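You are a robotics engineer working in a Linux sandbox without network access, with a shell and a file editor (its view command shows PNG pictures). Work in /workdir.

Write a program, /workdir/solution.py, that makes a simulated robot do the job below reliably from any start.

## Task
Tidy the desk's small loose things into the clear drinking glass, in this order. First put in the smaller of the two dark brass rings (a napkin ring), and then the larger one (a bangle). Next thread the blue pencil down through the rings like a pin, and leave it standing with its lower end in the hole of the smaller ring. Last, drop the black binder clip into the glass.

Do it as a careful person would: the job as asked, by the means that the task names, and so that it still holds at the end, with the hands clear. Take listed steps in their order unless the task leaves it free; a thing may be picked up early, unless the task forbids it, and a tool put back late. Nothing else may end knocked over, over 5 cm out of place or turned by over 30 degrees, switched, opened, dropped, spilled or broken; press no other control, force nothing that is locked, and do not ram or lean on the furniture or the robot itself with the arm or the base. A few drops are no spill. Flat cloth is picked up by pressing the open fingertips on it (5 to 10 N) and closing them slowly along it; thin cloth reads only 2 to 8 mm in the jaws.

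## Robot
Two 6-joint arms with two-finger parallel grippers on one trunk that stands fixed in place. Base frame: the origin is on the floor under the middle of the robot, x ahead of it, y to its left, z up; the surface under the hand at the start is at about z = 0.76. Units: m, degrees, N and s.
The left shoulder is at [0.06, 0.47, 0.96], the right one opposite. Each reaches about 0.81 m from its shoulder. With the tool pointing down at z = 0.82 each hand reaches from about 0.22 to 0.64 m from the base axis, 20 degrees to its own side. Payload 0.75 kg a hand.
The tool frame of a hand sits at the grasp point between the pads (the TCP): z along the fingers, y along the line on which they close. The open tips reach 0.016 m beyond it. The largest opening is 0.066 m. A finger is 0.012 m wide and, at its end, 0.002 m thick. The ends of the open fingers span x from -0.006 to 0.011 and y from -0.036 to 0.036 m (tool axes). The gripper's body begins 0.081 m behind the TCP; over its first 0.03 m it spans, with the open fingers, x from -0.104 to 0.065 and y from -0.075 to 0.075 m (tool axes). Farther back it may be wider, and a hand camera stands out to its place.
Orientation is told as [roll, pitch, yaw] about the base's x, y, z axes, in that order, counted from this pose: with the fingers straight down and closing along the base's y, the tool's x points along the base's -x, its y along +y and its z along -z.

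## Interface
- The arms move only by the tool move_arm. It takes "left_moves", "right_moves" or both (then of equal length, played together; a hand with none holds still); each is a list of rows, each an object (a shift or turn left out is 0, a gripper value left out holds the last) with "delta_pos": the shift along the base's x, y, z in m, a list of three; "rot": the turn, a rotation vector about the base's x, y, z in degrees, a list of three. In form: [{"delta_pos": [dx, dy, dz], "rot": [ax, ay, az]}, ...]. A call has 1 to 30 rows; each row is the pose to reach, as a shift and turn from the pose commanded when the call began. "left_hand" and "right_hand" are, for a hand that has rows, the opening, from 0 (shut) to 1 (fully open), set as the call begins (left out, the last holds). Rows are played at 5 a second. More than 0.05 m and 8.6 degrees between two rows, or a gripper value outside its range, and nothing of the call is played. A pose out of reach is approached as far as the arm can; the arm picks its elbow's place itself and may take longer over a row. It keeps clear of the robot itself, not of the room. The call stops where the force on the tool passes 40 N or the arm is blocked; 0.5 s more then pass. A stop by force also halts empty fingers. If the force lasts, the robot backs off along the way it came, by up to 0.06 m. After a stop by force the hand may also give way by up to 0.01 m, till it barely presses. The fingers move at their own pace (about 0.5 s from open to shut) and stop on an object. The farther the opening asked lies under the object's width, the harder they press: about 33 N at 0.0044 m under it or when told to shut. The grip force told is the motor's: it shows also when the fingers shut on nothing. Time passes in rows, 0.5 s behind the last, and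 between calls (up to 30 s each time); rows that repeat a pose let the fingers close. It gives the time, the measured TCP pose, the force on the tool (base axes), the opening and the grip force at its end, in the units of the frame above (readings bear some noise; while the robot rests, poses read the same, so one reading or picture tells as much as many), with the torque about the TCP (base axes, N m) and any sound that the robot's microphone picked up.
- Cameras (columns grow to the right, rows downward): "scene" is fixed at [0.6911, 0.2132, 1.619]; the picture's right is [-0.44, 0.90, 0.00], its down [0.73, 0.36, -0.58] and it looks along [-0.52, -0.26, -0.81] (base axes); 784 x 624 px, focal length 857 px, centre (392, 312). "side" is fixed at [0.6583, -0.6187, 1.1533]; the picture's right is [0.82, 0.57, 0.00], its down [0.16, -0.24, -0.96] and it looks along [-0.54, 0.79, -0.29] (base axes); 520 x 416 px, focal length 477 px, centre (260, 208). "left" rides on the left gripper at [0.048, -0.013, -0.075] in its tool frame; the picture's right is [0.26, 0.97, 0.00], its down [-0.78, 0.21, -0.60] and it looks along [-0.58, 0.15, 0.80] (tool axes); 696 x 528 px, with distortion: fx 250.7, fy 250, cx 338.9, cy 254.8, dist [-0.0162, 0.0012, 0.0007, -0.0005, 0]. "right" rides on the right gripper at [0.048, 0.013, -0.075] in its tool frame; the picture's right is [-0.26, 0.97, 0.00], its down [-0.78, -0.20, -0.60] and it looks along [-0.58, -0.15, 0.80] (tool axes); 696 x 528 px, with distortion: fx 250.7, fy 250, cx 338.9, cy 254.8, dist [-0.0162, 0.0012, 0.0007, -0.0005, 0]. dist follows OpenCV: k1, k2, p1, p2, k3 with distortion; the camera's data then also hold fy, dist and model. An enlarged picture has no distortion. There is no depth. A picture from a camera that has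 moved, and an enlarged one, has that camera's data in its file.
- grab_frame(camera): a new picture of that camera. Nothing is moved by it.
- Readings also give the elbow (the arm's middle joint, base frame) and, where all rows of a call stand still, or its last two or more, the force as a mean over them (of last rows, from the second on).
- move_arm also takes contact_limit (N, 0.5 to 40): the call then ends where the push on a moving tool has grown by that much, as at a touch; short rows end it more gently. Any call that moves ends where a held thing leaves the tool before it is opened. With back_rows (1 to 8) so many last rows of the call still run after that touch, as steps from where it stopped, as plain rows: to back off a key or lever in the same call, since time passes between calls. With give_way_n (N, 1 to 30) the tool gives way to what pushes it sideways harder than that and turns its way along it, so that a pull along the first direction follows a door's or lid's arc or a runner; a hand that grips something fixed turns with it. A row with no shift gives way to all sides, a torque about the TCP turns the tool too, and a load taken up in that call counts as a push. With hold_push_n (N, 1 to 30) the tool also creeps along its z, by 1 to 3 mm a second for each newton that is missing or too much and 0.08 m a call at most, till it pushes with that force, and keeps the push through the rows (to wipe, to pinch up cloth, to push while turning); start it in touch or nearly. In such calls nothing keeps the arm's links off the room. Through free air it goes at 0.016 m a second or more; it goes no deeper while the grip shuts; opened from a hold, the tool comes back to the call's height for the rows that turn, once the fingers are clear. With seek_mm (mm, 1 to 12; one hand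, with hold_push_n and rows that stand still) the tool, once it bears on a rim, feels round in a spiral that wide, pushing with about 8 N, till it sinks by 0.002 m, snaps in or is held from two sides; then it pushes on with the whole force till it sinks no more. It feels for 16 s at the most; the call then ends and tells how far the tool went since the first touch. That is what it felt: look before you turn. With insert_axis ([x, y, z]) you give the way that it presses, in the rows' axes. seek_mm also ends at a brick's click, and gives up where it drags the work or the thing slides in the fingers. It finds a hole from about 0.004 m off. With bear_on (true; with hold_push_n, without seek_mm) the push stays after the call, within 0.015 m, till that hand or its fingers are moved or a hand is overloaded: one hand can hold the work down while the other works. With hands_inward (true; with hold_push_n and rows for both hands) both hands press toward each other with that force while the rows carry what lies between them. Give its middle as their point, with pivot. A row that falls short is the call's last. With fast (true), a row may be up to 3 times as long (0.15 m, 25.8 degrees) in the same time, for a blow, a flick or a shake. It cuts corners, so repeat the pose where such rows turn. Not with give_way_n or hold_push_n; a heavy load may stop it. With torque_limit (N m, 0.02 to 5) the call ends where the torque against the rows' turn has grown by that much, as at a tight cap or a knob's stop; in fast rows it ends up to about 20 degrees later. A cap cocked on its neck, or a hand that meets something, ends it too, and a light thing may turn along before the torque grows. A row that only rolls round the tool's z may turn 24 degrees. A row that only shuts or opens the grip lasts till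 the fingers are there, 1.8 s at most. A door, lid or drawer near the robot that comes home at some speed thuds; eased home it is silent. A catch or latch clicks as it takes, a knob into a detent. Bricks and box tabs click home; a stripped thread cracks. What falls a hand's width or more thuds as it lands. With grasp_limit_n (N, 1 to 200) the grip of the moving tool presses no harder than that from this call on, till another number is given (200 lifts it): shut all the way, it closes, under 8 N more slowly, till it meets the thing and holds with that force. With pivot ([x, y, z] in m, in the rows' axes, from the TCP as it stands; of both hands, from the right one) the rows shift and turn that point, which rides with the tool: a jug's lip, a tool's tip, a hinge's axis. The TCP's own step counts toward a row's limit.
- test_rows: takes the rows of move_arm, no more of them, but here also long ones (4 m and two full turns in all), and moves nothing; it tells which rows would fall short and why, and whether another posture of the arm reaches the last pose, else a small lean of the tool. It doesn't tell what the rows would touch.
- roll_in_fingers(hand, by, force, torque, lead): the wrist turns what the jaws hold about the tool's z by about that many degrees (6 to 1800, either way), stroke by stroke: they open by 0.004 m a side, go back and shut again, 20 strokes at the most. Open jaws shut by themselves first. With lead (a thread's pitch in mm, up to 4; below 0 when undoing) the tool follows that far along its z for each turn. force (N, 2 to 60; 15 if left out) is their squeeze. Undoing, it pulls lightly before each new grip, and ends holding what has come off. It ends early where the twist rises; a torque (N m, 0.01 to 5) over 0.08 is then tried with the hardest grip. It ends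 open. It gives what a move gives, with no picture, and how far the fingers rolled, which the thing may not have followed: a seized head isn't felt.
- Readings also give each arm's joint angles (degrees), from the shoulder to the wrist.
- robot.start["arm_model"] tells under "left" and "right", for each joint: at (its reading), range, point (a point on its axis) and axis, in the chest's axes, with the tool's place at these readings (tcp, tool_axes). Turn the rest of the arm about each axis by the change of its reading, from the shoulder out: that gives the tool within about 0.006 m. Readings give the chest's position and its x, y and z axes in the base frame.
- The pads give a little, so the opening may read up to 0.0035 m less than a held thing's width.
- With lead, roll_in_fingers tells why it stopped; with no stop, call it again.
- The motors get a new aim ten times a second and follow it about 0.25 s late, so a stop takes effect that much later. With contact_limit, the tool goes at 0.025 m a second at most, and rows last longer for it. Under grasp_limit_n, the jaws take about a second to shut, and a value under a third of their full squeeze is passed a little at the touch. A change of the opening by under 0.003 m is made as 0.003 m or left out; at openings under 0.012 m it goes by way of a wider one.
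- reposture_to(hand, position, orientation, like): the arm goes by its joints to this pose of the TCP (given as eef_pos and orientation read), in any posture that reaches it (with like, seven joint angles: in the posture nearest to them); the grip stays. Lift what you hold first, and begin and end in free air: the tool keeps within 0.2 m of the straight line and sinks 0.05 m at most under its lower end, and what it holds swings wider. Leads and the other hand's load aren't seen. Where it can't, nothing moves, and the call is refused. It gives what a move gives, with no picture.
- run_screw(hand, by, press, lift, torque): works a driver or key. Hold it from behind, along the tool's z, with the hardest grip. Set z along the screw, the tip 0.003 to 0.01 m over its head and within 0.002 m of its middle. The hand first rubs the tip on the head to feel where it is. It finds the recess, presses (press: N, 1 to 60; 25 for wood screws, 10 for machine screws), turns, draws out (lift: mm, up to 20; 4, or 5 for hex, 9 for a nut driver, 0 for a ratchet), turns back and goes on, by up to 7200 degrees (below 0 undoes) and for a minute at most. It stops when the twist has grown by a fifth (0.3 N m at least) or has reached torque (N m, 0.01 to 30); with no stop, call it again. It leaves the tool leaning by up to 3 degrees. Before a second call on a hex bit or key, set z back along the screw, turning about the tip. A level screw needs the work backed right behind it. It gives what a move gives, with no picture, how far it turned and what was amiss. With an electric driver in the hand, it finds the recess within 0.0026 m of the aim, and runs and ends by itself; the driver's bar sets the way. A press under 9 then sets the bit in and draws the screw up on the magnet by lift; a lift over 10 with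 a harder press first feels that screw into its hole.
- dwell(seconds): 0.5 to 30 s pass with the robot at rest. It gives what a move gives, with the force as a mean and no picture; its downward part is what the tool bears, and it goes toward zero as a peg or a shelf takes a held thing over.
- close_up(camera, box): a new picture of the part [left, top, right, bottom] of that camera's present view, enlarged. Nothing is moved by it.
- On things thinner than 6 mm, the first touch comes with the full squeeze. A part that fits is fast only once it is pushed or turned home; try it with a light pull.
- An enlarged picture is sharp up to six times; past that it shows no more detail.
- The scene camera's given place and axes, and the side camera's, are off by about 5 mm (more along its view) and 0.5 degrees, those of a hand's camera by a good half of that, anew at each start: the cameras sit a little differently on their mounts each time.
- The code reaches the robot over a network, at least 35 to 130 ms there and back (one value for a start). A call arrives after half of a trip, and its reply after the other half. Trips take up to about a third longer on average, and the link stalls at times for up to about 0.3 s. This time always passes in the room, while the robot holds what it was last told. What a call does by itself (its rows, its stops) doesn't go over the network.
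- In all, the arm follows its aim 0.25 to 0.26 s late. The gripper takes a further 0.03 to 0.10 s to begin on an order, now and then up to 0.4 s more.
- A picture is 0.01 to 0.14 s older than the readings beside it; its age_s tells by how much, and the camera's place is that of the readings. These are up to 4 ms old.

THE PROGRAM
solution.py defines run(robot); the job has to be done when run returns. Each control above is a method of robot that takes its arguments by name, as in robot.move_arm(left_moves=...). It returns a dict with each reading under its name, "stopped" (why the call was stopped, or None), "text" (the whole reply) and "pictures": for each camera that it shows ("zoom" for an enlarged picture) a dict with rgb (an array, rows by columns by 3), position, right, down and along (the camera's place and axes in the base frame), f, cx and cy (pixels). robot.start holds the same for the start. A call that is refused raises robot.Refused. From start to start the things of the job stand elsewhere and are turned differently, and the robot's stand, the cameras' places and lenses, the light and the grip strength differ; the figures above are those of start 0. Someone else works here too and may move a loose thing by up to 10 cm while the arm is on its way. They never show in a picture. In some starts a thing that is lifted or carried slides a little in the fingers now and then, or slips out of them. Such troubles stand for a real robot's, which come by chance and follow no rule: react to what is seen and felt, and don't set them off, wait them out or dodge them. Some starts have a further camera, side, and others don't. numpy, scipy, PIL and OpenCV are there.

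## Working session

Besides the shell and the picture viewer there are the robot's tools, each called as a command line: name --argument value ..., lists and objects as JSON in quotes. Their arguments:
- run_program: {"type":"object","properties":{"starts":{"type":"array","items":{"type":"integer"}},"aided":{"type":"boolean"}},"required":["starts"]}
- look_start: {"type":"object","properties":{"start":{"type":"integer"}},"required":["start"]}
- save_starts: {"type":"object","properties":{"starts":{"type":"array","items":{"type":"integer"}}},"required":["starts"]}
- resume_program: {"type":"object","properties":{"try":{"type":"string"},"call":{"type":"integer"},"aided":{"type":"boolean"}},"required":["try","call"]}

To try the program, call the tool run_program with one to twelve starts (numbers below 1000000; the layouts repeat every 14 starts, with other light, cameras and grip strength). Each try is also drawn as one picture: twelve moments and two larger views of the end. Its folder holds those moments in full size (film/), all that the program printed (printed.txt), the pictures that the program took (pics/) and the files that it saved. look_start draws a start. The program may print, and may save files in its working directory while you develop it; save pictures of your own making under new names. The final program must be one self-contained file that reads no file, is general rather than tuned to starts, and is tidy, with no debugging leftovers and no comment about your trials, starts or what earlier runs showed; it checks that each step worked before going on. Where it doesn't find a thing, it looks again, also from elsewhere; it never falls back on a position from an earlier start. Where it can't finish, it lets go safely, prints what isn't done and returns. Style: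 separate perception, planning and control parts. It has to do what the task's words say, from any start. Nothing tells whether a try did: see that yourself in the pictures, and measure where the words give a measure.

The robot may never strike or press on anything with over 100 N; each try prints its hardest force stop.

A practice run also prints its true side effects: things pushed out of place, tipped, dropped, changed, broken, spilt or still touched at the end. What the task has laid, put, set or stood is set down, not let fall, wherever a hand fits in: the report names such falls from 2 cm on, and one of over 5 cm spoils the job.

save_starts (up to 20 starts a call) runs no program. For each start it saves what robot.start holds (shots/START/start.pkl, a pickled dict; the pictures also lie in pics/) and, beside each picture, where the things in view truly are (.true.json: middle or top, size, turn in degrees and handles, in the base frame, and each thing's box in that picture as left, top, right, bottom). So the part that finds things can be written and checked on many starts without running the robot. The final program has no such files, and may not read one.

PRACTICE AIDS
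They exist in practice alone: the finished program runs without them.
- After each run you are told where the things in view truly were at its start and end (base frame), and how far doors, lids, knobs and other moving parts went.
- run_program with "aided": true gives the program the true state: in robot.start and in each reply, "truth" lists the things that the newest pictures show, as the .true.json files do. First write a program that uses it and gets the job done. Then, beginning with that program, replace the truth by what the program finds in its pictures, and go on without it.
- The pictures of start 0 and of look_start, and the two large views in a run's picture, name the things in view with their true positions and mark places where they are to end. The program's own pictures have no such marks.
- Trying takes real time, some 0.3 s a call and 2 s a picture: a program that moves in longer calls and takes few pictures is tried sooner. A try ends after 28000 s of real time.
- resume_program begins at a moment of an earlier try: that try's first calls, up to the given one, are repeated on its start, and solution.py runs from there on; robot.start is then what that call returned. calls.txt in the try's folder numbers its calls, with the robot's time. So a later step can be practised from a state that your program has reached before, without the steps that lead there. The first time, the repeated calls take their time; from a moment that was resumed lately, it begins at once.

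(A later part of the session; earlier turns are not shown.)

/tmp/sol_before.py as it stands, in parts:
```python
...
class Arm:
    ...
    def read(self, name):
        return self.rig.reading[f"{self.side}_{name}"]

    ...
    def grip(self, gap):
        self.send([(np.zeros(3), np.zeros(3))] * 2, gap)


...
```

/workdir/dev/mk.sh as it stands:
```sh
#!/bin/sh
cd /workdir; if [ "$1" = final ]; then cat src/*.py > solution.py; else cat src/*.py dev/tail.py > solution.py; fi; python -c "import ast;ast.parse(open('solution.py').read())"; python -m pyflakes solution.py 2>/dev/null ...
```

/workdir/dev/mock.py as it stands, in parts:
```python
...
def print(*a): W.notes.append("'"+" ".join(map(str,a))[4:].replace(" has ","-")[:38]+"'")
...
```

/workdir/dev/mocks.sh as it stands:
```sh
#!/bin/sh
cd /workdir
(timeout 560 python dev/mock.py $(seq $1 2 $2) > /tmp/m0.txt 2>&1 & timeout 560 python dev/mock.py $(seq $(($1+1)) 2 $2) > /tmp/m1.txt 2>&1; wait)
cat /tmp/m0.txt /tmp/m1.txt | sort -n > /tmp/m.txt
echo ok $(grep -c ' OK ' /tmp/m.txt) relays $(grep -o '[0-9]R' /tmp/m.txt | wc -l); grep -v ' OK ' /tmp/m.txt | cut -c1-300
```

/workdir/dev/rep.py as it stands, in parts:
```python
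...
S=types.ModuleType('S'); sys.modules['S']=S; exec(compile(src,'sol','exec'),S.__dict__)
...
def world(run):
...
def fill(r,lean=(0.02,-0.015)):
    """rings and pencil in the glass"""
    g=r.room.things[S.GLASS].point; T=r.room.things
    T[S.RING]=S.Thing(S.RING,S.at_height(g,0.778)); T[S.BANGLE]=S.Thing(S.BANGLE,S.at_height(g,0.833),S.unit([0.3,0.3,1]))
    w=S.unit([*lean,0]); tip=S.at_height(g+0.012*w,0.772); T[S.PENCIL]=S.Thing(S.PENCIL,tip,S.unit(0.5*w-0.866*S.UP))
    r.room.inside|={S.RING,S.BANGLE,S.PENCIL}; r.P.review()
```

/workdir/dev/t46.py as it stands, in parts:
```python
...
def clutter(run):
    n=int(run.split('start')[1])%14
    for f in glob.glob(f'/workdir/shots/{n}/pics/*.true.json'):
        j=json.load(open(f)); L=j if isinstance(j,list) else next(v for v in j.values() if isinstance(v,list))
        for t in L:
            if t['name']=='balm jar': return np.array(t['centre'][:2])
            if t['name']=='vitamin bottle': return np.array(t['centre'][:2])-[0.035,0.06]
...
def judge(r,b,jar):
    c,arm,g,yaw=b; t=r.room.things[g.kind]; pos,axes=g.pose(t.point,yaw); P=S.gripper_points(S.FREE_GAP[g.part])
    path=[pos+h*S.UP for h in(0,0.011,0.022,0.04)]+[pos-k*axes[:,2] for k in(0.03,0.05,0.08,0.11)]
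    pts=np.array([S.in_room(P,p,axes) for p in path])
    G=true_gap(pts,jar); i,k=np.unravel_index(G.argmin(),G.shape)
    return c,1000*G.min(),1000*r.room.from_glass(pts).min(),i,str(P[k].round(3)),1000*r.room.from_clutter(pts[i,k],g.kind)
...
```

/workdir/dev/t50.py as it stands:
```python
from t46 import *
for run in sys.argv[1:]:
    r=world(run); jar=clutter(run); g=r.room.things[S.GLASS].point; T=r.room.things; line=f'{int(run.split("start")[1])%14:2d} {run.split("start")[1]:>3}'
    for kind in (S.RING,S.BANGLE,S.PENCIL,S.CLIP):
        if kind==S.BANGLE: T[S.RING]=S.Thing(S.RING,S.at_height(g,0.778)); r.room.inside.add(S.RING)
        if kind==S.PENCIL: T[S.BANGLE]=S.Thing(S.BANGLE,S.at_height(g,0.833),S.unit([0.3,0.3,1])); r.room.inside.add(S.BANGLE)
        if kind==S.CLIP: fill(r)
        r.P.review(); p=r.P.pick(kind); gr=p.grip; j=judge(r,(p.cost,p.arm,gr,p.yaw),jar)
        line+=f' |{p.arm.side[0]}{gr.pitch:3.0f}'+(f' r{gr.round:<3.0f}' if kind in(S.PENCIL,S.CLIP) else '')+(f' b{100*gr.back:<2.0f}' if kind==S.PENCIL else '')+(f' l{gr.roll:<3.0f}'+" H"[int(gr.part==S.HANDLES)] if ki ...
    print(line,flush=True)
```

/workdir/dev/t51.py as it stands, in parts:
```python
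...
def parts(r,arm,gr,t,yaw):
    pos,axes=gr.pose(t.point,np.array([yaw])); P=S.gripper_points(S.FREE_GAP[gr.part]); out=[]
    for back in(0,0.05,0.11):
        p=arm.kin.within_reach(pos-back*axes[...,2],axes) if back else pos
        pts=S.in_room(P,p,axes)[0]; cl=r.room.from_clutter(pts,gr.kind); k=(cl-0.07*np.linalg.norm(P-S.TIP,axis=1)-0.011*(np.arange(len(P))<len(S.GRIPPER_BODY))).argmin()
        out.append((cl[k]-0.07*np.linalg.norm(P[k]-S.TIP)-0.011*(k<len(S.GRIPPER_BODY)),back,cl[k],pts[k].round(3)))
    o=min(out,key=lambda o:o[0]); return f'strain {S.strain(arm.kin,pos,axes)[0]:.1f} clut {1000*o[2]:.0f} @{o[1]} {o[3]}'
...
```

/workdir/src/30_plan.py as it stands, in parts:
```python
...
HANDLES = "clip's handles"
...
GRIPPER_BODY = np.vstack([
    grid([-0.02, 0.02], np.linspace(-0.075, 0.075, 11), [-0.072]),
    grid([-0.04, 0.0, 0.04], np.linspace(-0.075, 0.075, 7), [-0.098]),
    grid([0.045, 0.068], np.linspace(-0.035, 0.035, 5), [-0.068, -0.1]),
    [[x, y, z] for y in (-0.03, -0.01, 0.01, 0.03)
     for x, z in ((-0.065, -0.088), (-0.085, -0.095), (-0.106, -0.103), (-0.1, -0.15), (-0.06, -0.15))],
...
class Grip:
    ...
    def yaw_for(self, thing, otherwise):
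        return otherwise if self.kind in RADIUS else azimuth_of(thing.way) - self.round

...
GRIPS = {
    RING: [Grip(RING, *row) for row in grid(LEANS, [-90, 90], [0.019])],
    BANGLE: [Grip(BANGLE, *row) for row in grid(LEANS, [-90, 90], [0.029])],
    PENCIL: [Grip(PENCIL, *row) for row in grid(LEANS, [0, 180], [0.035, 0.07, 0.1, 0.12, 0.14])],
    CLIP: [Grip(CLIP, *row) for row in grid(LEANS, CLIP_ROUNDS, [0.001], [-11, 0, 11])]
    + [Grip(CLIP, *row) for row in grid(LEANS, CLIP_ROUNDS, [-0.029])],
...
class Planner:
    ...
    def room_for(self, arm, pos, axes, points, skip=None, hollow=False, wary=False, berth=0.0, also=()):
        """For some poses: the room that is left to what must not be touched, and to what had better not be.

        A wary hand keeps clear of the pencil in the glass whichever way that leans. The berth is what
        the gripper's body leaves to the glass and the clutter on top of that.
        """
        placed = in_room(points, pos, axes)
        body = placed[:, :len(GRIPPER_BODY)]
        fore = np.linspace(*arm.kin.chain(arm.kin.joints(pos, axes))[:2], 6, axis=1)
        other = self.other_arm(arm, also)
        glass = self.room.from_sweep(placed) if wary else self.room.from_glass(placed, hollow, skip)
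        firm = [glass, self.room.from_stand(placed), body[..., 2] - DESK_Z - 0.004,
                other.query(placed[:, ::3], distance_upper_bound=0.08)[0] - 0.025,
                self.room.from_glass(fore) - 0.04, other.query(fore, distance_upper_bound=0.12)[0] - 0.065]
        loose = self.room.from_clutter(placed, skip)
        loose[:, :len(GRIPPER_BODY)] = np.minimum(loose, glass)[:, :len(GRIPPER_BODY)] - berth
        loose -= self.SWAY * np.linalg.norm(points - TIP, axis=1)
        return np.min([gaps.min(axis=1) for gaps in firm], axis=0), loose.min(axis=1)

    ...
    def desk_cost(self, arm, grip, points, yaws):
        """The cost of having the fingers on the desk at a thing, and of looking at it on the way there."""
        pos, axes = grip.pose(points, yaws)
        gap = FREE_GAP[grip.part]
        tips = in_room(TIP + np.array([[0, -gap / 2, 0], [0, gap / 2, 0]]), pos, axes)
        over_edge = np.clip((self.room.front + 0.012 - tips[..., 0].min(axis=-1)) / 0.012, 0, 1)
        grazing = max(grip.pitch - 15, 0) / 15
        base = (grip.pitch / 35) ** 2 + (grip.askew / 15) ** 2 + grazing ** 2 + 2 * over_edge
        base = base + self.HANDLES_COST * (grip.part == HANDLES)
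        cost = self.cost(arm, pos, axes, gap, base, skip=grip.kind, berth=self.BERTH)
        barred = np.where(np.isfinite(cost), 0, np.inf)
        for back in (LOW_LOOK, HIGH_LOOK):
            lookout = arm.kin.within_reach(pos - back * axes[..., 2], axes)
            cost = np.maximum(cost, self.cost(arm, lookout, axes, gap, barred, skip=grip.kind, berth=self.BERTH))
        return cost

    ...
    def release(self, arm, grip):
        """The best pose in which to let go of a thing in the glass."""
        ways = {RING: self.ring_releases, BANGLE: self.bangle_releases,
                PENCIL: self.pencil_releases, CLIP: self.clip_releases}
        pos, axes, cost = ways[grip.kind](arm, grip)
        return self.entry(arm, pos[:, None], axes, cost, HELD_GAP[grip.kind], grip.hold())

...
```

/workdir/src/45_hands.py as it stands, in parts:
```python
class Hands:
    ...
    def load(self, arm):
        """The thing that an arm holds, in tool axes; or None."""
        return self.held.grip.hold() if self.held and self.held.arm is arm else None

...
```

```bash
cd /workdir; cat src/25_room.py
```

```text
# ======================================================================================
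# Perception: the cameras together, and the room
# ======================================================================================

WORK_CENTRE, WORK_HALF = np.array([0.44, 0.03, DESK_Z]), (0.25, 0.36)
SURE = {RING: 0.5, BANGLE: 0.5, GLASS: 0.42, PENCIL: 0.45, CLIP: 0.47}
IN_GLASS = {RING: 0.38, BANGLE: 0.33, PENCIL: 0.3, CLIP: 0.17}


@dataclass
class Shot:
    """A picture as the robot gives it; for a hand's camera, with that hand's readings."""
    camera: str
    view: View
    pos: np.ndarray
    axes: np.ndarray = None
    gap: float = None


def agreed(sightings):
    """Of the sightings of one kind of thing, those about the place that most of them name."""
    def about(thing):
        return [(shot, other) for shot, other in sightings if norm((other.point - thing.point)[:2]) < 0.05]

    groups = [about(thing) for _, thing in sightings]
    return max(groups, key=lambda group: sum(thing.score ** 3 for _, thing in group), default=[])


def register(sightings, hands):
    """The turn and shift of each camera, and the places of the things, that bring all sightings into agreement."""
    cameras = sorted({shot.camera for shot, _ in sightings})
    kinds = sorted({thing.kind for _, thing in sightings})
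    doubts = np.array([[3.5] * 3 + [0.004] * 3 if camera in hands else [0.5] * 3 + [0.007] * 3 for camera in cameras])
    rough = np.array([np.mean([t.point[:2] for _, t in sightings if t.kind == kind], axis=0) for kind in kinds])

    def unpack(x):
        errors = x[:doubts.size].reshape(doubts.shape) * doubts
        places = rough + 0.01 * x[doubts.size:].reshape(rough.shape)
        return ({camera: (turn(error[:3]), error[3:]) for camera, error in zip(cameras, errors)},
                {kind: np.append(place, REST_Z[kind]) for kind, place in zip(kinds, places)})

    def misfit(x):
        errors, places = unpack(x)
        rows = [x[:doubts.size]]
        for shot, thing in sightings:
            spin, shift = errors[shot.camera]
            miss = (places[thing.kind] - shift - shot.pos) @ spin + shot.pos - thing.point
            ray = thing.point - shot.view.position
            along = miss @ unit(ray)
            sideways = 0.002 if thing.kind in RADIUS else 0.004
            rows.append(np.r_[(miss - along * unit(ray)) / sideways,
                              along / (0.002 + 0.02 * norm(ray)) * (thing.kind in RADIUS)])
        return np.concatenate(rows)

    return unpack(least_squares(misfit, np.zeros(doubts.size + rough.size), loss="soft_l1").x)


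class Eyes:
    """Takes pictures, and knows how far each camera lies off its given place."""

    def __init__(self, rig):
        self.rig = rig
        pictures = {camera: rig.reading["pictures"][camera] for camera in ("scene", *rig.arms)}
        self.gains = {camera: white_balance(picture["rgb"]) for camera, picture in pictures.items()}
        self.mounts = {side: np.zeros(3) for side in rig.arms}
        self.errors = {camera: (np.eye(3), np.zeros(3)) for camera in pictures}
        self.first = [self.wrap(camera, picture) for camera, picture in pictures.items()]

    def wrap(self, camera, picture):
        view = View(picture, self.gains[camera])
        arm = self.rig.arms.get(camera)
        return Shot(camera, view, *arm.told_pose, arm.gap) if arm else Shot(camera, view, view.position)

    def shoot(self, camera):
        return self.wrap(camera, self.rig.robot.grab_frame(camera=camera)["pictures"][camera])

    def mounted(self, shot):
        """A shot with a hand's camera put where it truly sits on the hand."""
        if shot.camera not in self.mounts:
            return shot
        view = shot.view.moved(shot.axes @ self.mounts[shot.camera])
        hide_fingers(view, shot.pos, shot.axes, shot.gap)
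        return replace(shot, view=view)

    def corrected(self, shot):
        spin, shift = self.errors[shot.camera]
        return self.mounted(shot).view.moved(shift, spin, shot.pos)

    def sight(self, camera, gap=FULL_GAP, load=None):
        """What a camera takes in; for a hand's, in tool axes and past the fingers and their load."""
        shot = next(shot for shot in self.first if shot.camera == camera)
        if camera not in self.mounts:
            return self.corrected(shot)
        view = self.mounted(replace(shot, gap=gap)).view.moved(-shot.pos, shot.axes.T, shot.pos)
        if load:
            hide_thing(view, load)
        return view

    def look(self, camera, points=None):
        """A new view; if some points are given, it is enlarged so as just to show them."""
        if points is None:
            return self.corrected(self.shoot(camera))
        arm, sight = self.rig.arms.get(camera), self.sight(camera)
        pixels = sight.project((points - arm.pos) @ arm.axes if arm else points)
        size = np.array(sight.clear.shape[::-1])
        box = np.r_[np.clip(pixels.min(axis=0), 0, size - 80), np.clip(pixels.max(axis=0), 80, size)]
        reply = self.rig.robot.close_up(camera=camera, box=box.astype(int).tolist())
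        return self.corrected(self.wrap(camera, reply["pictures"]["zoom"]))

    def calibrate(self, shots):
        """Find the cameras' errors from pictures that were taken with the fingers open."""
        for side in self.mounts:
            self.mounts[side] = fit_mount([shot for shot in shots if shot.camera == side])
        shots = [self.mounted(shot) for shot in shots]
        sightings = []
        for kind in SURE:
            sightings += agreed([(shot, thing) for shot in shots
                                 for thing in find_things(shot.view, kind, WORK_CENTRE, WORK_HALF)[:1]
                                 if thing.score > SURE[kind] + (0.1 if kind == PENCIL else 0.03)])
        if not sightings:
            return {}
        errors, places = register(sightings, self.mounts)
        self.errors.update(errors)
        for side, arm in self.rig.arms.items():
            arm.kin.skew, arm.kin.offset = self.errors[side]
        best = {thing.kind: (shot, thing) for shot, thing in sorted(sightings, key=lambda pair: pair[1].score)}
        return {kind: replace(thing, point=places[kind], way=UP if kind in RADIUS else
                              heading(azimuth_of(self.errors[shot.camera][0] @ thing.way)))
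                for kind, (shot, thing) in best.items()}


def on_plane(view, point, z):
    """Where the line of sight through a point meets a level plane."""
    ray = point - view.position
    return view.position + ray * (z - view.position[2]) / ray[2]


def spot(view, kind, centre=WORK_CENTRE, half=WORK_HALF, least=0.75, way=None, demand=1.0):
    """The thing of some kind that a view shows at rest on the desk, or None.

    A weaker match will do for one that points the way it is known to.
    """
    for thing in find_things(view, kind, centre, half, least)[:1]:
        familiar = kind not in RADIUS and way is not None and angle_between(thing.way, way) < 15
        if thing.score > SURE[kind] * (0.6 if familiar else demand):
            near = norm(thing.point - view.position) < 0.25
            return thing if near else replace(thing, point=on_plane(view, thing.point, REST_Z[kind]))
    return None


def from_corner(out, over):
    """The distance to a block, from how far out of its side and how far over its top a point is."""
    return np.where((out > 0) & (over > 0), np.hypot(out, over), np.maximum(out, over))


class Room:
    """The things, and the clutter that the hands have to keep clear of.

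    The desk, and what stands tall on it, is trusted to reach no nearer to the robot than the nearest thing.
    """

    CELL = 0.008
    LOW, HIGH = np.array([0.19, -0.5, DESK_Z + 0.004]), np.array([0.8, 0.55, DESK_Z + 0.27])
    PAPER_TOP, CLUTTER_TOP, BACK = DESK_Z + 0.05, DESK_Z + 0.135, 0.65
    STAND_FRONT, STAND_TOP = 0.18, 0.832

    def __init__(self, views, things):
        self.things = things
        self.inside = set()
        self.lookalikes = [other for view in views for other in find_things(view, CLIP, WORK_CENTRE, WORK_HALF)
                           if CLIP in things and other.score > 0.37
                           and min(thing.distance(other.point) for thing in things.values()) > 0.03]
        depths = np.concatenate([thing.spine()[0][:, 0] for thing in things.values()])
        self.front, self.back = depths.min(), depths.max() + 0.12
        ticks = [np.arange(low, high, self.CELL) for low, high in zip(self.LOW, self.HIGH)]
        cells = grid(*ticks).reshape(*map(len, ticks), 3)
        filled = (cells[..., 2] < self.CLUTTER_TOP) | (cells[..., 0] > self.BACK)
        filled &= (cells[..., 2] < self.PAPER_TOP) | (cells[..., 0] > self.front)
        pale, shown = 0, 0
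        for view in views:
            wood, paper = self.surfaces(view)
            filled &= lookup(wood, view.project(cells)) < 0.5
            pale = pale + lookup(paper, view.project(cells[:, :, 2]))
            shown = shown + view.shows(cells[:, :, 2])
        paper = ndimage.binary_opening(pale > 0.4 * shown + 0.1, np.ones((8, 8)))
        filled &= ~(ndimage.binary_dilation(paper, iterations=5)[..., None] & (cells[..., 2] > self.PAPER_TOP))
        filled = np.logical_and.accumulate(filled, axis=2)
        filled &= ndimage.binary_opening(filled[..., 0], np.ones((2, 2)))[..., None]
        self.distance = self.CELL * (ndimage.distance_transform_edt(~filled) - ndimage.distance_transform_edt(filled))

    def surfaces(self, view):
        """Which pixels of a view show bare wood or one of the things, and which show paper."""
        red, green, blue = np.moveaxis(np.log(blur(view.rgb, 1.0) + 4), -1, 0)
        redness, light = red - blue, (red + green + blue) / 3
        sample = (view.clear > 0) & (redness > 0.15)
        if sample.sum() < 500:
            return 0 * view.clear, 0 * view.clear
        wood = (red - green > max(0.3 * np.median((red - green)[sample]), 0.07)).astype(np.float32)
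        paper = (light > np.median(light[sample]) + 0.5) * (1 - wood)
        for thing in self.things.values():
            centres, radius = thing.spine()
            if thing.kind == GLASS:
                centres = np.vstack([centres, centres - [0, 0, RIM_Z - DESK_Z]])
            balls = centres[:, None] + (radius + 0.006) * np.vstack([circle(1.0, 8), UP])
            cv2.fillConvexPoly(wood, cv2.convexHull(view.project(balls.reshape(-1, 3)).astype(np.int32)), 1)
        return cv2.erode(wood * view.clear, np.ones((3, 3))), paper * view.clear

    def mistakes(self, thing):
        """Whether a sighting is likely of some other small black thing, which was there beside the clip."""
        near = any(norm(thing.point - other.point) < 0.035 for other in self.lookalikes)
        return thing.kind == CLIP and thing.score < 0.56 and near

    def from_clutter(self, points, skip=None):
        """The distance to where clutter may be and to the things on the desk; it is negative inside."""
        inside = np.clip(points, self.LOW, self.HIGH - self.CELL)
        index = np.round((inside - self.LOW) / self.CELL).astype(int)
        distance = self.distance[index[..., 0], index[..., 1], index[..., 2]] + np.linalg.norm(points - inside, axis=-1)
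        loose = [thing for kind, thing in self.things.items() if kind not in self.inside | {GLASS, skip}]
        return np.min([distance - self.CELL, self.back - points[..., 0]] + [t.distance(points) for t in loose], axis=0)

    def from_glass(self, points, hollow=False, skip=None):
        """The distance to the glass with all that is in it; to its wall and each thing, if it is taken as hollow.

        What lies under the pencil counts as filled, since a hand could not rise from there.
        """
        out = np.linalg.norm((points - self.things[GLASS].point)[..., :2], axis=-1) - 0.038
        over = points[..., 2] - RIM_Z
        if hollow:
            distance = np.hypot(out - 0.055 * np.minimum(over, 0), np.maximum(over, 0)) - 0.002
        else:
            distance = from_corner(out, over) - 0.002
        if BANGLE in self.inside - {skip}:
            distance = np.minimum(distance, self.things[BANGLE].distance(points))
        if PENCIL in self.inside - {skip}:
            tip, up = self.things[PENCIL].point, -self.things[PENCIL].way
            along = np.clip((points - tip) @ (up * LEVEL) / max(up @ (up * LEVEL), 1e-4), 0, PENCIL_LENGTH)
            raised = at_height(points, np.maximum(points[..., 2], tip[2] + along * up[2]))
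            distance = np.minimum(distance, self.things[PENCIL].distance(raised))
        return distance

    def from_sweep(self, points):
        """The distance to all the space into which the pencil may lean, unless it is known to lie on the desk."""
        if PENCIL in self.things and PENCIL not in self.inside:
            return self.from_glass(points)
        out = np.linalg.norm((points - self.things[GLASS].point)[..., :2], axis=-1) - 0.07
        return from_corner(out, points[..., 2] - FLOOR_Z - PENCIL_LENGTH)

    def from_stand(self, points):
        return from_corner(points[..., 0] - self.STAND_FRONT, points[..., 2] - self.STAND_TOP)

    def relief(self):
        """The heights at which something that falls into the glass is stopped, for a narrow and a wide margin.

        It is a map of 1 mm cells, with the glass's axis in the middle.
        """
        steps = np.arange(-60, 61) * 0.001
        places = grid(steps, steps).reshape(len(steps), len(steps), 2)
        layers = []
        for margin in (0.0005, 0.003):
            top = np.where(np.linalg.norm(places, axis=-1) > 0.035 - margin, RIM_Z + margin, FLOOR_Z + 2 * TUBE)
            for kind in self.inside - {RING}:
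                centres, radius = self.things[kind].spine()
                centres = np.vstack([centres, centres[:1]]) if kind in RADIUS else centres
                for centre in np.linspace(centres[:-1], centres[1:], 5).reshape(-1, 3):
                    bulge = (radius + margin) ** 2 - ((places + (self.things[GLASS].point - centre)[:2]) ** 2).sum(-1)
                    top = np.where(bulge > 0, np.maximum(top, centre[2] + np.sqrt(np.abs(bulge))), top)
            layers.append(top)
        return np.stack(layers, axis=-1).astype(np.float32)

    def follow_glass(self, glass):
        """Take a new place of the glass, with all that is in it; gives how far that is from the old one."""
        shift = (glass.point - self.things[GLASS].point) * LEVEL
        for kind in self.inside | {GLASS}:
            self.things[kind] = replace(self.things[kind], point=self.things[kind].point + shift)
        return norm(shift)
```

```bash
cd /workdir/dev; cat t46.py; ls /tmp/runc_* 2>/dev/null; python - <<'E'
import json,glob
for n in range(14):
    fs=glob.glob(f'/workdir/shots/{n}/**/*scene*.true.json',recursive=True)
    if not fs: print(n,'none'); continue
    d=json.load(open(fs[0]))
    items=d if isinstance(d,list) else d.get('things',d)
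    if n==0: print(str(items)[:1500])
E
```

```text
from rep import *
import time
def clutter(run):
    n=int(run.split('start')[1])%14
    for f in glob.glob(f'/workdir/shots/{n}/pics/*.true.json'):
        j=json.load(open(f)); L=j if isinstance(j,list) else next(v for v in j.values() if isinstance(v,list))
        for t in L:
            if t['name']=='balm jar': return np.array(t['centre'][:2])
            if t['name']=='vitamin bottle': return np.array(t['centre'][:2])-[0.035,0.06]
def true_gap(pts,jar):
    return np.min([S.from_corner(np.hypot(*(pts[...,:2]-c).T).T-r,pts[...,2]-z) for c,r,z in((jar,0.02,0.806),(jar+[0.035,0.06],0.024,0.851),(jar+[0.13,0.12],0.027,0.886))],axis=0)
def outline(t):
    if t.kind==S.CLIP: return t.point+np.vstack([S.CLIP_BODY*[1,k,1] for k in(1,.5,0)]+[np.c_[S.CLIP_WIRE,np.zeros(6)]])@S.axis_turn(2,S.azimuth_of(t.way)).T,0
    return t.spine()
def best(r,kind,only=lambda g:True):
    t=r.room.things[kind]; out=[]
    for arm in r.rig.arms.values():
        for g in filter(only,S.GRIPS[kind]):
            yaws=np.atleast_1d(g.yaw_for(t,S.YAWS)); c=r.P.desk_cost(arm,g,t.point,yaws)
            out.append((c.min()+8*(not g.serves),arm,g,yaws[np.argmin(c)]))
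    return min(out,key=lambda o:o[0])
def judge(r,b,jar):
    c,arm,g,yaw=b; t=r.room.things[g.kind]; pos,axes=g.pose(t.point,yaw); P=S.gripper_points(S.FREE_GAP[g.part])
    path=[pos+h*S.UP for h in(0,0.011,0.022,0.04)]+[pos-k*axes[:,2] for k in(0.03,0.05,0.08,0.11)]
    pts=np.array([S.in_room(P,p,axes) for p in path])
    G=true_gap(pts,jar); i,k=np.unravel_index(G.argmin(),G.shape)
    return c,1000*G.min(),1000*r.room.from_glass(pts).min(),i,str(P[k].round(3)),1000*r.room.from_clutter(pts[i,k],g.kind)
if __name__=='__main__':
  N=int(sys.argv[1])
  for run in sys.argv[2:]:
    jar=clutter(run); r=world(run); rng=np.random.default_rng(1); T0=dict(r.room.things)
    for kind in (S.CLIP,):
        r.room.things.update(T0); r.room.inside=set()
        if kind==S.CLIP: fill(r)
        n=0
        for _ in range(20000):
            t=T0[kind]; w=S.UP if kind in S.RADIUS else S.heading(rng.uniform(0,360))
            mid=t.middle()+0.11*np.sqrt(rng.uniform())*S.heading(rng.uniform(0,360)); t=S.Thing(kind,mid+(kind==S.PENCIL)*0.086*w,w)
            pts,rad=outline(t); gj=true_gap(pts,jar).min()-rad; gg=r.room.from_glass(pts).min()-rad+0.004
            if min(gj,gg)<0.008 or gj>0.022 or pts[:,0].max()>0.6: continue
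            if min([9]+[o.distance(pts).min()-rad for k,o in r.room.things.items() if k not in r.room.inside|{kind,S.GLASS}])<0.008: continue
            r.room.things[kind]=t; b=best(r,kind); j=judge(r,b,jar); g=b[2]
            line=f'{run[-2:]} {kind[:4]} at {t.middle()[:2].round(3)} gap {1000*gj:3.0f} {1000*gg:3.0f} | {b[1].side[0]} {g.part[-4:]} p{g.pitch:.0f} r{g.round:.0f} l{g.roll:.0f} cost %.0f jar %.0f glass %.0f at %d %s known %.0f'%j
            if g.part==S.HANDLES: line+=' | body: cost %.0f jar %.0f glass %.0f at %d %s known %.0f'%judge(r,best(r,kind,lambda g:g.part==S.CLIP),jar)
            print(line,flush=True); n+=1
            if n>=(N if kind==S.CLIP else N//4): break
/tmp/runc_047_start84.pkl
/tmp/runc_047_start87.pkl
/tmp/runc_047_start88.pkl
/tmp/runc_047_start89.pkl
/tmp/runc_047_start90.pkl
/tmp/runc_047_start91.pkl
/tmp/runc_048_start92.pkl
/tmp/runc_048_start93.pkl
/tmp/runc_048_start94.pkl
/tmp/runc_048_start95.pkl
/tmp/runc_048_start96.pkl
/tmp/runc_048_start97.pkl
/tmp/runc_049_start100.pkl
/tmp/runc_049_start101.pkl
/tmp/runc_049_start102.pkl
/tmp/runc_049_start103.pkl
/tmp/runc_049_start98.pkl
/tmp/runc_049_start99.pkl
[{'name': 'napkin ring', 'centre': [0.239, -0.02, 0.766], 'size': [0.057, 0.057, 0.017], 'yaw': 6.0, 'tilt': 0, 'foot_top_z': [0.758, 0.774], 'box': [363, 363, 408, 402]}, {'name': 'tumbler', 'centre': [0.391, 0.005, 0.806], 'size': [0.08, 0.078, 0.092], 'yaw': 66.0, 'tilt': 0, 'foot_top_z': [0.76, 0.852], 'box': [297, 431, 380, 537]}, {'name': 'brass bangle', 'centre': [0.275, -0.122, 0.766], 'size': [0.077, 0.077, 0.017], 'yaw': 121.0, 'tilt': 0, 'foot_top_z': [0.758, 0.774], 'box': [262, 347, 324, 401]}, {'name': 'pencil', 'centre': [0.239, 0.182, 0.764], 'size': [0.172, 0.008, 0.008], 'yaw': 73.0, 'tilt': 0, 'foot_top_z':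 [0.76, 0.768], 'box': [489, 404, 621, 506]}, {'name': 'binder clip', 'centre': [0.484, -0.068, 0.768], 'size': [0.032, 0.053, 0.017], 'yaw': 14.0, 'tilt': 0, 'foot_top_z': [0.76, 0.777], 'box': [207, 528, 262, 566]}, {'name': 'lid', 'centre': [0.575, 0.03, 0.844], 'size': [0.044, 0.044, 0.014], 'yaw': -90.0, 'tilt': 0, 'foot_top_z': [0.837, 0.851]}, {'name': 'lid', 'centre': [0.54, -0.03, 0.799], 'size': [0.038, 0.038, 0.014], 'yaw': -90.0, 'tilt': 0, 'foot_top_z': [0.792, 0.806], 'box': [213, 586, 255, 624]}, {'name': 'vitamin bottle', 'centre': [0.575, 0.03, 0.804], 'size': [0.048, 0.048, 0.088], 'yaw': -90.0, 'tilt': 0, 'foot_top_z': [0.76, 0.848]}, {'name': 'balm jar', 'centre': [0.54, -0.03, 0.781], 'size': [0.04, 0.04, 0.043], 'yaw': -90.0, 'tilt': 0, 'foot_top_z': [0.76, 0.803], 'box': [216, 601, 260, 624]}, {'name': 'stapled report', 'centre': [0
```

```bash
cd /workdir/dev; (python t51.py 049_start101:c 047_start87:c 047_start89:c > /tmp/a.txt 2>&1 & python t51.py 049_start98:c 047_start84:c 049_start102:p 047_start88:p > /tmp/b.txt 2>&1; wait); cat /tmp/a.txt /tmp/b.txt
```

```text
049_start101 [0.525  0.0245 0.766 ] -75 front 0.251
  r p-30 r22 b0.001 l11 cost 8.1 jar 27 glass 35 strain 0.8 clut 29 @0.11 [ 0.441 -0.176  0.905]
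  r p38 r202 b-0.029 l0 cost 8.6 jar 51 glass 80 strain 0.8 clut 30 @0.11 [ 0.474 -0.187  0.903]
  r p30 r202 b0.001 l-11 cost 9.8 jar 27 glass 33 strain 1.2 clut 17 @0 [0.552 0.025 0.777]
  r p38 r202 b0.001 l-11 cost 9.8 jar 28 glass 45 strain 0.4 clut 39 @0.11 [ 0.457 -0.161  0.901]
  r p30 r202 b-0.029 l0 cost 10.4 jar 50 glass 70 strain 4.7 clut 35 @0 [ 0.604 -0.036  0.852]
  r p-30 r22 b-0.029 l0 cost 12.7 jar 50 glass 74 strain 3.6 clut 26 @0 [ 0.481 -0.169  0.857]
  r p-38 r22 b-0.029 l0 cost 73.1 jar 51 glass 83 strain 0.5 clut 0 @0.05 [ 0.479 -0.187  0.831]
047_start87 [0.5291 0.0288 0.766 ] -76 front 0.255
  r p-38 r22 b0.001 l11 cost 8.2 jar 26 glass 41 strain 0.5 clut 17 @0 [0.556 0.025 0.783]
  r p-30 r22 b0.001 l11 cost 9.5 jar 24 glass 29 strain 1.0 clut 17 @0 [0.557 0.024 0.792]
  r p38 r202 b0.001 l-11 cost 10.5 jar 26 glass 38 strain 0.5 clut 17 @0 [0.556 0.025 0.783]
  r p-38 r22 b0.001 l0 cost 10.8 jar 23 glass 48 strain 3.3 clut 24 @0 [ 0.588 -0.083  0.828]
  r p-38 r22 b-0.029 l0 cost 14.5 jar 45 glass 76 strain 0.6 clut 17 @0.05 [ 0.498 -0.184  0.831]
  r p30 r202 b-0.029 l0 cost 15.4 jar 45 glass 64 strain 5.3 clut 22 @0 [ 0.597 -0.098  0.844]
  r p-30 r22 b-0.029 l0 cost 15.6 jar 45 glass 67 strain 4.0 clut 17 @0 [ 0.601 -0.072  0.829]
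047_start89 [ 0.5278 -0.068   0.766 ] 178 front 0.322
  r p0 r0 b0.001 l-11 cost 7.9 jar 58 glass 33 strain 3.2 clut 35 @0 [ 0.595 -0.052  0.855]
  r p0 r22 b0.001 l-11 cost 11.0 jar 64 glass 24 strain 1.4 clut 47 @0 [ 0.596 -0.078  0.855]
  r p-10 r0 b0.001 l-11 cost 11.5 jar 75 glass 18 strain 0.0 clut 56 @0 [ 0.579 -0.054  0.866]
  r p10 r158 b0.001 l11 cost 13.3 jar 89 glass 18 strain 0.4 clut 26 @0 [ 0.628 -0.092  0.895]
  r p0 r22 b-0.029 l0 cost 27.1 jar 67 glass 11 strain 5.0 clut 54 @0 [ 0.573 -0.062  0.845]
  r p0 r0 b-0.029 l0 cost 29.9 jar 67 glass 8 strain 4.7 clut 56 @0 [ 0.566 -0.035  0.845]
049_start98 [ 0.4892 -0.0807  0.766 ] 107 front 0.216
  r p20 r22 b0.001 l0 cost 2.9 jar 33 glass 52 strain 0.0 clut 45 @0 [ 0.564 -0.086  0.885]
  r p-30 r202 b0.001 l0 cost 3.2 jar 33 glass 58 strain 0.0 clut 35 @0.11 [ 0.441 -0.285  0.908]
  r p10 r22 b0.001 l0 cost 3.4 jar 27 glass 38 strain 0.0 clut 33 @0 [ 0.524 -0.035  0.876]
  r p-20 r202 b0.001 l0 cost 3.6 jar 33 glass 46 strain 0.0 clut 32 @0 [ 0.527 -0.051  0.865]
  r p-38 r202 b-0.029 l0 cost 5.4 jar 25 glass 43 strain 0.0 clut 27 @0.11 [ 0.428 -0.299  0.919]
  r p30 r22 b-0.029 l0 cost 5.6 jar 23 glass 37 strain 0.0 clut 21 @0 [ 0.512 -0.063  0.811]
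  r p-30 r202 b-0.029 l0 cost 5.7 jar 23 glass 34 strain 0.0 clut 29 @0 [ 0.517 -0.04   0.87 ]
047_start84 [ 0.4831 -0.0771  0.766 ] 105 front 0.209
  r p10 r0 b0.001 l0 cost 2.8 jar 13 glass 40 strain 0.0 clut 12 @0 [ 0.524 -0.057  0.815]
  r p20 r22 b0.001 l0 cost 2.9 jar 33 glass 51 strain 0.0 clut 45 @0 [ 0.558 -0.085  0.885]
  r p-20 r202 b0.001 l0 cost 3.0 jar 33 glass 47 strain 0.0 clut 39 @0 [ 0.522 -0.049  0.865]
  r p10 r22 b0.001 l0 cost 3.0 jar 26 glass 37 strain 0.0 clut 39 @0 [0.523 0.005 0.898]
  r p-30 r202 b-0.029 l0 cost 5.3 jar 25 glass 35 strain 0.0 clut 15 @0 [ 0.502 -0.055  0.796]
  r p-38 r202 b-0.029 l0 cost 5.7 jar 28 glass 43 strain 0.1 clut 15 @0 [ 0.499 -0.055  0.787]
  r p30 r22 b-0.029 l0 cost 6.3 jar 25 glass 36 strain 0.0 clut 15 @0 [ 0.502 -0.055  0.796]
049_start102 [0.2165 0.1837 0.764 ] 175 front 0.216
  l p10 r180 b0.035 l0 cost 12.1 jar 218 glass 25 strain 1.0 clut 8 @0 [0.225 0.151 0.804]
  l p-20 r0 b0.035 l0 cost 16.1 jar 256 glass 21 strain 2.1 clut 0 @0 [0.215 0.15  0.804]
  l p0 r180 b0.035 l0 cost 18.4 jar 192 glass 11 strain 0.1 clut 16 @0 [0.232 0.15  0.806]
  l p30 r0 b0.14 l0 cost 20.4 jar 63 glass 10 strain 0.6 clut 36 @0.11 [0.551 0.154 1.039]
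  l p20 r180 b0.07 l0 cost 26.4 jar 215 glass 13 strain 1.9 clut 8 @0 [0.194 0.151 0.82 ]
  l p-20 r0 b0.07 l0 cost 26.4 jar 222 glass 8 strain 2.0 clut 27 @0 [0.187 0.176 0.838]
  l p-10 r0 b0.035 l0 cost 35.1 jar 237 glass 6 strain 1.1 clut 8 @0 [0.225 0.151 0.804]
047_start88 [0.2322 0.1832 0.764 ] 174 front 0.232
  l p10 r180 b0.035 l0 cost 7.6 jar 205 glass 24 strain 0.3 clut 118 @0 [0.227 0.108 0.846]
  l p30 r180 b0.07 l0 cost 10.9 jar 229 glass 20 strain 1.8 clut 114 @0 [0.205 0.111 0.844]
  l p-20 r0 b0.035 l0 cost 11.8 jar 241 glass 18 strain 1.4 clut 110 @0 [0.209 0.11  0.838]
  l p30 r0 b0.14 l0 cost 13.2 jar 49 glass 12 strain 0.5 clut 32 @0.11 [0.567 0.149 1.039]
  l p0 r180 b0.035 l0 cost 18.8 jar 178 glass 11 strain 0.0 clut 118 @0 [0.317 0.25  0.875]
  l p20 r180 b0.07 l0 cost 24.4 jar 201 glass 9 strain 1.1 clut 119 @0 [0.248 0.106 0.84 ]
  l p-20 r0 b0.07 l0 cost 33.8 jar 208 glass 5 strain 1.2 clut 119 @0 [0.216 0.109 0.856]
```

```bash
cd /workdir; python - <<'E'
import re
p='src/30_plan.py'; s=open(p).read()
s=s.replace("""        A wary hand keeps clear of the pencil in the glass whichever way that leans. The berth is what
        the gripper's body leaves to the glass and the clutter on top of that.
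""","""        A wary hand keeps clear of the pencil in the glass whichever way that leans. The berth is what
        the gripper's body leaves to the glass on top of that; it leaves part of it to the clutter, too.
""")
s=s.replace("""        loose[:, :len(GRIPPER_BODY)] = np.minimum(loose, glass)[:, :len(GRIPPER_BODY)] - berth
""","""        loose[:, :len(GRIPPER_BODY)] = np.minimum(loose - 0.65 * berth, glass - berth)[:, :len(GRIPPER_BODY)]
""")
s=s.replace("""        base = base + self.HANDLES_COST * (grip.part == HANDLES)
""","""        base = base + (grip.pitch * grip.roll / 220) ** 2 + self.HANDLES_COST * (grip.part == HANDLES)
""")
open(p,'w').write(s)
E
cd dev; (timeout 560 python t50.py 047_start84 049_start98 047_start88 049_start102 048_start96 048_start97 > /tmp/a.txt 2>&1 & timeout 560 python t50.py 047_start87 049_start101 047_start89 049_start103 049_start99 049_start100 > /tmp/b.txt 2>&1; wait); cat /tmp/a.txt /tmp/b.txt
```

```text
 0  84 |r  0 c2   j99 g47 |r  0 c0   j99 g73 |l-20 r180 b10 c11  j99 g86 |r-10 r180 l0    c6   j13 g32
 0  98 |r  0 c2   j99 g46 |r 10 c0   j99 g66 |l-10 r180 b4  c14R j99 g99 |r-10 r180 l0    c9   j13 g31
 4  88 |l-20 c8   j99 g58 |r 10 c1   j99 g43 |l 30 r0   b14 c14  j49 g12 |r-30 r0   l0    c11R j41 g94
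 4 102 |l-20 c6   j99 g56 |r 10 c1   j99 g42 |l 30 r0   b14 c21  j63 g10 |l-10 r180 l0    c11  j19 g37
12  96 |l-10 c4   j99 g51 |r  0 c0   j99 g99 |l-10 r180 b14 c4   j99 g58 |l 10 r180 l0    c17  j34 g24
13  97 |r  0 c3   j99 g44 |r 10 c0   j99 g57 |l  0 r0   b14 c3   j99 g66 |l 30 r22  l0    c20R j75 g16
 3  87 |l 20 c7   j99 g49 |r 10 c0   j99 g52 |l  0 r180 b14 c1   j99 g72 |r-38 r22  l0    c24R j23 g48
 3 101 |l 20 c7   j99 g59 |r 10 c0   j99 g50 |l 10 r0   b14 c1   j99 g82 |r-38 r22  l0    c21R j25 g54
 5  89 |r 10 c5   j99 g27 |r  0 c0   j99 g73 |l 10 r0   b14 c1   j99 g50 |r  0 r0   l-11  c20R j58 g33
 5 103 |r 10 c5   j99 g29 |r  0 c0   j99 g74 |l 10 r0   b14 c1   j99 g49 |r  0 r0   l-11  c19R j61 g31
 1  99 |r  0 c2   j99 g38 |r 30 c3   j35 g36 |l-10 r180 b14 c4   j60 g99 |r-10 r180 l0    c6   j95 g29
 2 100 |l  0 c2   j99 g55 |r 10 c0   j99 g99 |l 10 r180 b4  c12R j99 g26 |r-10 r180 l0    c7   j26 g31
```

```bash
cd /workdir/dev; cat > t52.py <<'E'
from t46 import *
import t51
for run in sys.argv[1:]:
    pass
E
cat > t52.py <<'E'
import sys
runs=sys.argv[1:]; sys.argv=sys.argv[:1]
from t51 import *
for run in runs:
    r=world(run); jar=clutter(run); T=r.room.things; t=T[S.CLIP]; fill(r); print(run)
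    for arm in r.rig.arms.values():
        for gr in S.GRIPS[S.CLIP]:
            if not gr.serves: continue
            yaw=gr.yaw_for(t,0); c=r.P.desk_cost(arm,gr,t.point,np.array([yaw]))[0]
            if c<25:
                j=judge(r,(c,arm,gr,yaw),jar)
                print(f'  {arm.side[0]} p{gr.pitch:.0f} r{gr.round:.0f} cost {c:.1f} + {r.P.release(arm,gr).cost:.1f} jar {j[1]:.0f} at {j[3]} {j[4]} glass {j[2]:.0f}',parts(r,arm,gr,t,yaw))
E
python t52.py 047_start84 049_start98 049_start102
```

```text
047_start84
  r p-30 r180 cost 17.5 + 2.4 jar 25 at 0 [ 0.015  0.038 -0.014] glass 65 strain 0.0 clut 9 @0.11 [ 0.595 -0.201  0.937]
  r p-20 r180 cost 6.1 + 2.4 jar 19 at 0 [ 0.018  0.042 -0.024] glass 48 strain 0.0 clut 17 @0.11 [ 0.586 -0.17   0.959]
  r p-10 r180 cost 2.7 + 3.2 jar 13 at 0 [ 0.019  0.043 -0.029] glass 32 strain 0.0 clut 26 @0.11 [ 0.577 -0.136  0.975]
  r p0 r0 cost 12.7 + 19.6 jar 8 at 0 [-0.016 -0.045 -0.034] glass 21 strain 1.0 clut 0 @0 [ 0.523 -0.047  0.816]
  r p0 r180 cost 12.5 + 6.9 jar 8 at 0 [ 0.02   0.045 -0.034] glass 19 strain 0.7 clut 0 @0 [ 0.523 -0.047  0.816]
  r p10 r0 cost 2.7 + 15.3 jar 13 at 0 [-0.014 -0.043 -0.029] glass 40 strain 0.0 clut 12 @0 [ 0.524 -0.057  0.815]
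  r p20 r0 cost 5.1 + 15.2 jar 19 at 0 [-0.013 -0.042 -0.024] glass 59 strain 0.0 clut 18 @0.11 [ 0.585 -0.165  0.961]
  r p30 r0 cost 15.0 + 5.1 jar 25 at 0 [-0.01  -0.038 -0.014] glass 75 strain 0.0 clut 10 @0.11 [ 0.593 -0.197  0.939]
049_start98
  r p-20 r180 cost 8.3 + 2.9 jar 19 at 0 [ 0.018  0.042 -0.024] glass 48 strain 0.0 clut 15 @0.11 [ 0.595 -0.171  0.959]
  r p-10 r180 cost 5.0 + 3.7 jar 13 at 0 [ 0.019  0.043 -0.029] glass 31 strain 0.1 clut 16 @0 [ 0.515 -0.045  0.852]
  r p0 r0 cost 10.1 + 19.0 jar 7 at 0 [-0.014 -0.043 -0.029] glass 20 strain 1.4 clut 15 @0 [ 0.526 -0.047  0.849]
  r p0 r180 cost 11.6 + 8.8 jar 7 at 0 [ 0.019  0.043 -0.029] glass 18 strain 1.1 clut 10 @0 [ 0.511 -0.031  0.845]
  r p10 r0 cost 3.2 + 15.3 jar 13 at 0 [-0.014 -0.043 -0.029] glass 39 strain 0.2 clut 26 @0.11 [ 0.583 -0.132  0.976]
  r p20 r0 cost 6.9 + 14.9 jar 19 at 0 [-0.013 -0.042 -0.024] glass 58 strain 0.0 clut 16 @0.11 [ 0.593 -0.166  0.961]
  r p30 r0 cost 22.4 + 6.6 jar 25 at 0 [-0.008 -0.035 -0.004] glass 75 strain 0.0 clut 7 @0.11 [ 0.603 -0.197  0.939]
049_start102
  l p-10 r180 cost 5.9 + 4.8 jar 19 at 0 [-0.017 -0.047 -0.039] glass 37 strain 3.0 clut 21 @0 [0.526 0.052 0.845]
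  l p10 r0 cost 8.8 + 17.4 jar 19 at 0 [ 0.022  0.047 -0.039] glass 39 strain 4.0 clut 16 @0 [0.501 0.071 0.838]
  l p20 r0 cost 11.5 + 17.8 jar 13 at 0 [ 0.022  0.047 -0.039] glass 30 strain 0.1 clut 10 @0 [0.526 0.061 0.84 ]
  r p-38 r0 cost 2.4 + 18.1 jar 47 at 0 [0.008 0.028 0.016] glass 103 strain 0.0 clut 26 @0.05 [ 0.501 -0.174  0.831]
  r p-30 r0 cost 1.0 + 18.2 jar 47 at 0 [0.01  0.032 0.006] glass 93 strain 0.0 clut 42 @0.11 [ 0.545 -0.132  0.937]
  r p-20 r0 cost 1.5 + 18.6 jar 41 at 0 [ 0.019  0.043 -0.029] glass 83 strain 0.9 clut 43 @0.11 [ 0.545 -0.1    0.959]
  r p20 r180 cost 2.0 + 16.8 jar 41 at 0 [-0.014 -0.043 -0.029] glass 80 strain 1.4 clut 43 @0.11 [ 0.545 -0.095  0.961]
  r p30 r180 cost 2.0 + 24.1 jar 47 at 0 [-0.005 -0.032  0.006] glass 95 strain 0.0 clut 42 @0.11 [ 0.545 -0.127  0.939]
  r p38 r180 cost 3.8 + 25.9 jar 47 at 0 [-0.002 -0.028  0.016] glass 104 strain 0.0 clut 42 @0.11 [ 0.546 -0.151  0.918]
```

```bash
cd /workdir; sed -i 's/depths.max() + 0.12$/depths.max() + 0.127/' src/25_room.py; grep -n "depths.max" src/25_room.py; cd dev; (timeout 560 python t50.py 047_start84 049_start98 049_start102 048_start96 048_start92 048_start93 > /tmp/a.txt 2>&1 & timeout 560 python t50.py 047_start88 047_start90 047_start91 048_start94 048_start95 > /tmp/b.txt 2>&1; wait); cat /tmp/a.txt /tmp/b.txt
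```

```text
176:        self.front, self.back = depths.min(), depths.max() + 0.127
 0  84 |r  0 c2   j99 g47 |r  0 c0   j99 g73 |l-10 r180 b10 c8   j99 g94 |r-20 r180 l0    c5   j19 g48
 0  98 |r  0 c2   j99 g46 |r 10 c0   j99 g66 |l-10 r180 b4  c14R j99 g99 |r-20 r180 l0    c6   j19 g48
 4 102 |l-20 c6   j99 g56 |r 10 c1   j99 g42 |l 30 r0   b14 c21  j63 g10 |l-10 r180 l0    c11  j19 g37
12  96 |l-10 c4   j99 g51 |r  0 c0   j99 g99 |l-10 r180 b14 c4   j99 g58 |l 10 r180 l0    c17  j34 g24
 8  92 |l  0 c2   j99 g99 |r-20 c2   j99 g85 |l  0 r180 b14 c1   j99 g87 |r-30 r180 l0    c4   j67 g45
 9  93 |r  0 c2   j99 g48 |r  0 c0   j99 g71 |l  0 r0   b14 c1   j48 g70 |r-20 r180 l0    c3   j99 g99
 4  88 |l-20 c8   j99 g58 |r 10 c1   j99 g43 |l 38 r0   b14 c11  j28 g16 |r-30 r0   l0    c11R j41 g94
 6  90 |r  0 c2   j99 g99 |r  0 c0   j99 g96 |l  0 r0   b14 c5   j99 g73 |r-38 r180 l0    c6   j90 g23
 7  91 |r 10 c3   j99 g44 |r  0 c0   j90 g90 |l-20 r0   b4  c15R j99 g42 |r-20 r180 l0    c5   j56 g99
10  94 |l  0 c2   j99 g56 |r 20 c1   j99 g87 |l  0 r180 b14 c1   j99 g62 |r-20 r180 l0    c5   j99 g31
11  95 |l  0 c3   j99 g59 |r-10 c1   j99 g91 |l-10 r0   b4  c12R j99 g34 |r 10 r0   l0    c9 R j99 g84
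```

```bash
cd /workdir; rm -rf bak/src_run050; cp -r src bak/src_run050; sh dev/mk.sh final; awk 'length>120' solution.py | wc -l; sh dev/mocks.sh 0 13
```

```text
0
ok 14 relays 11
```

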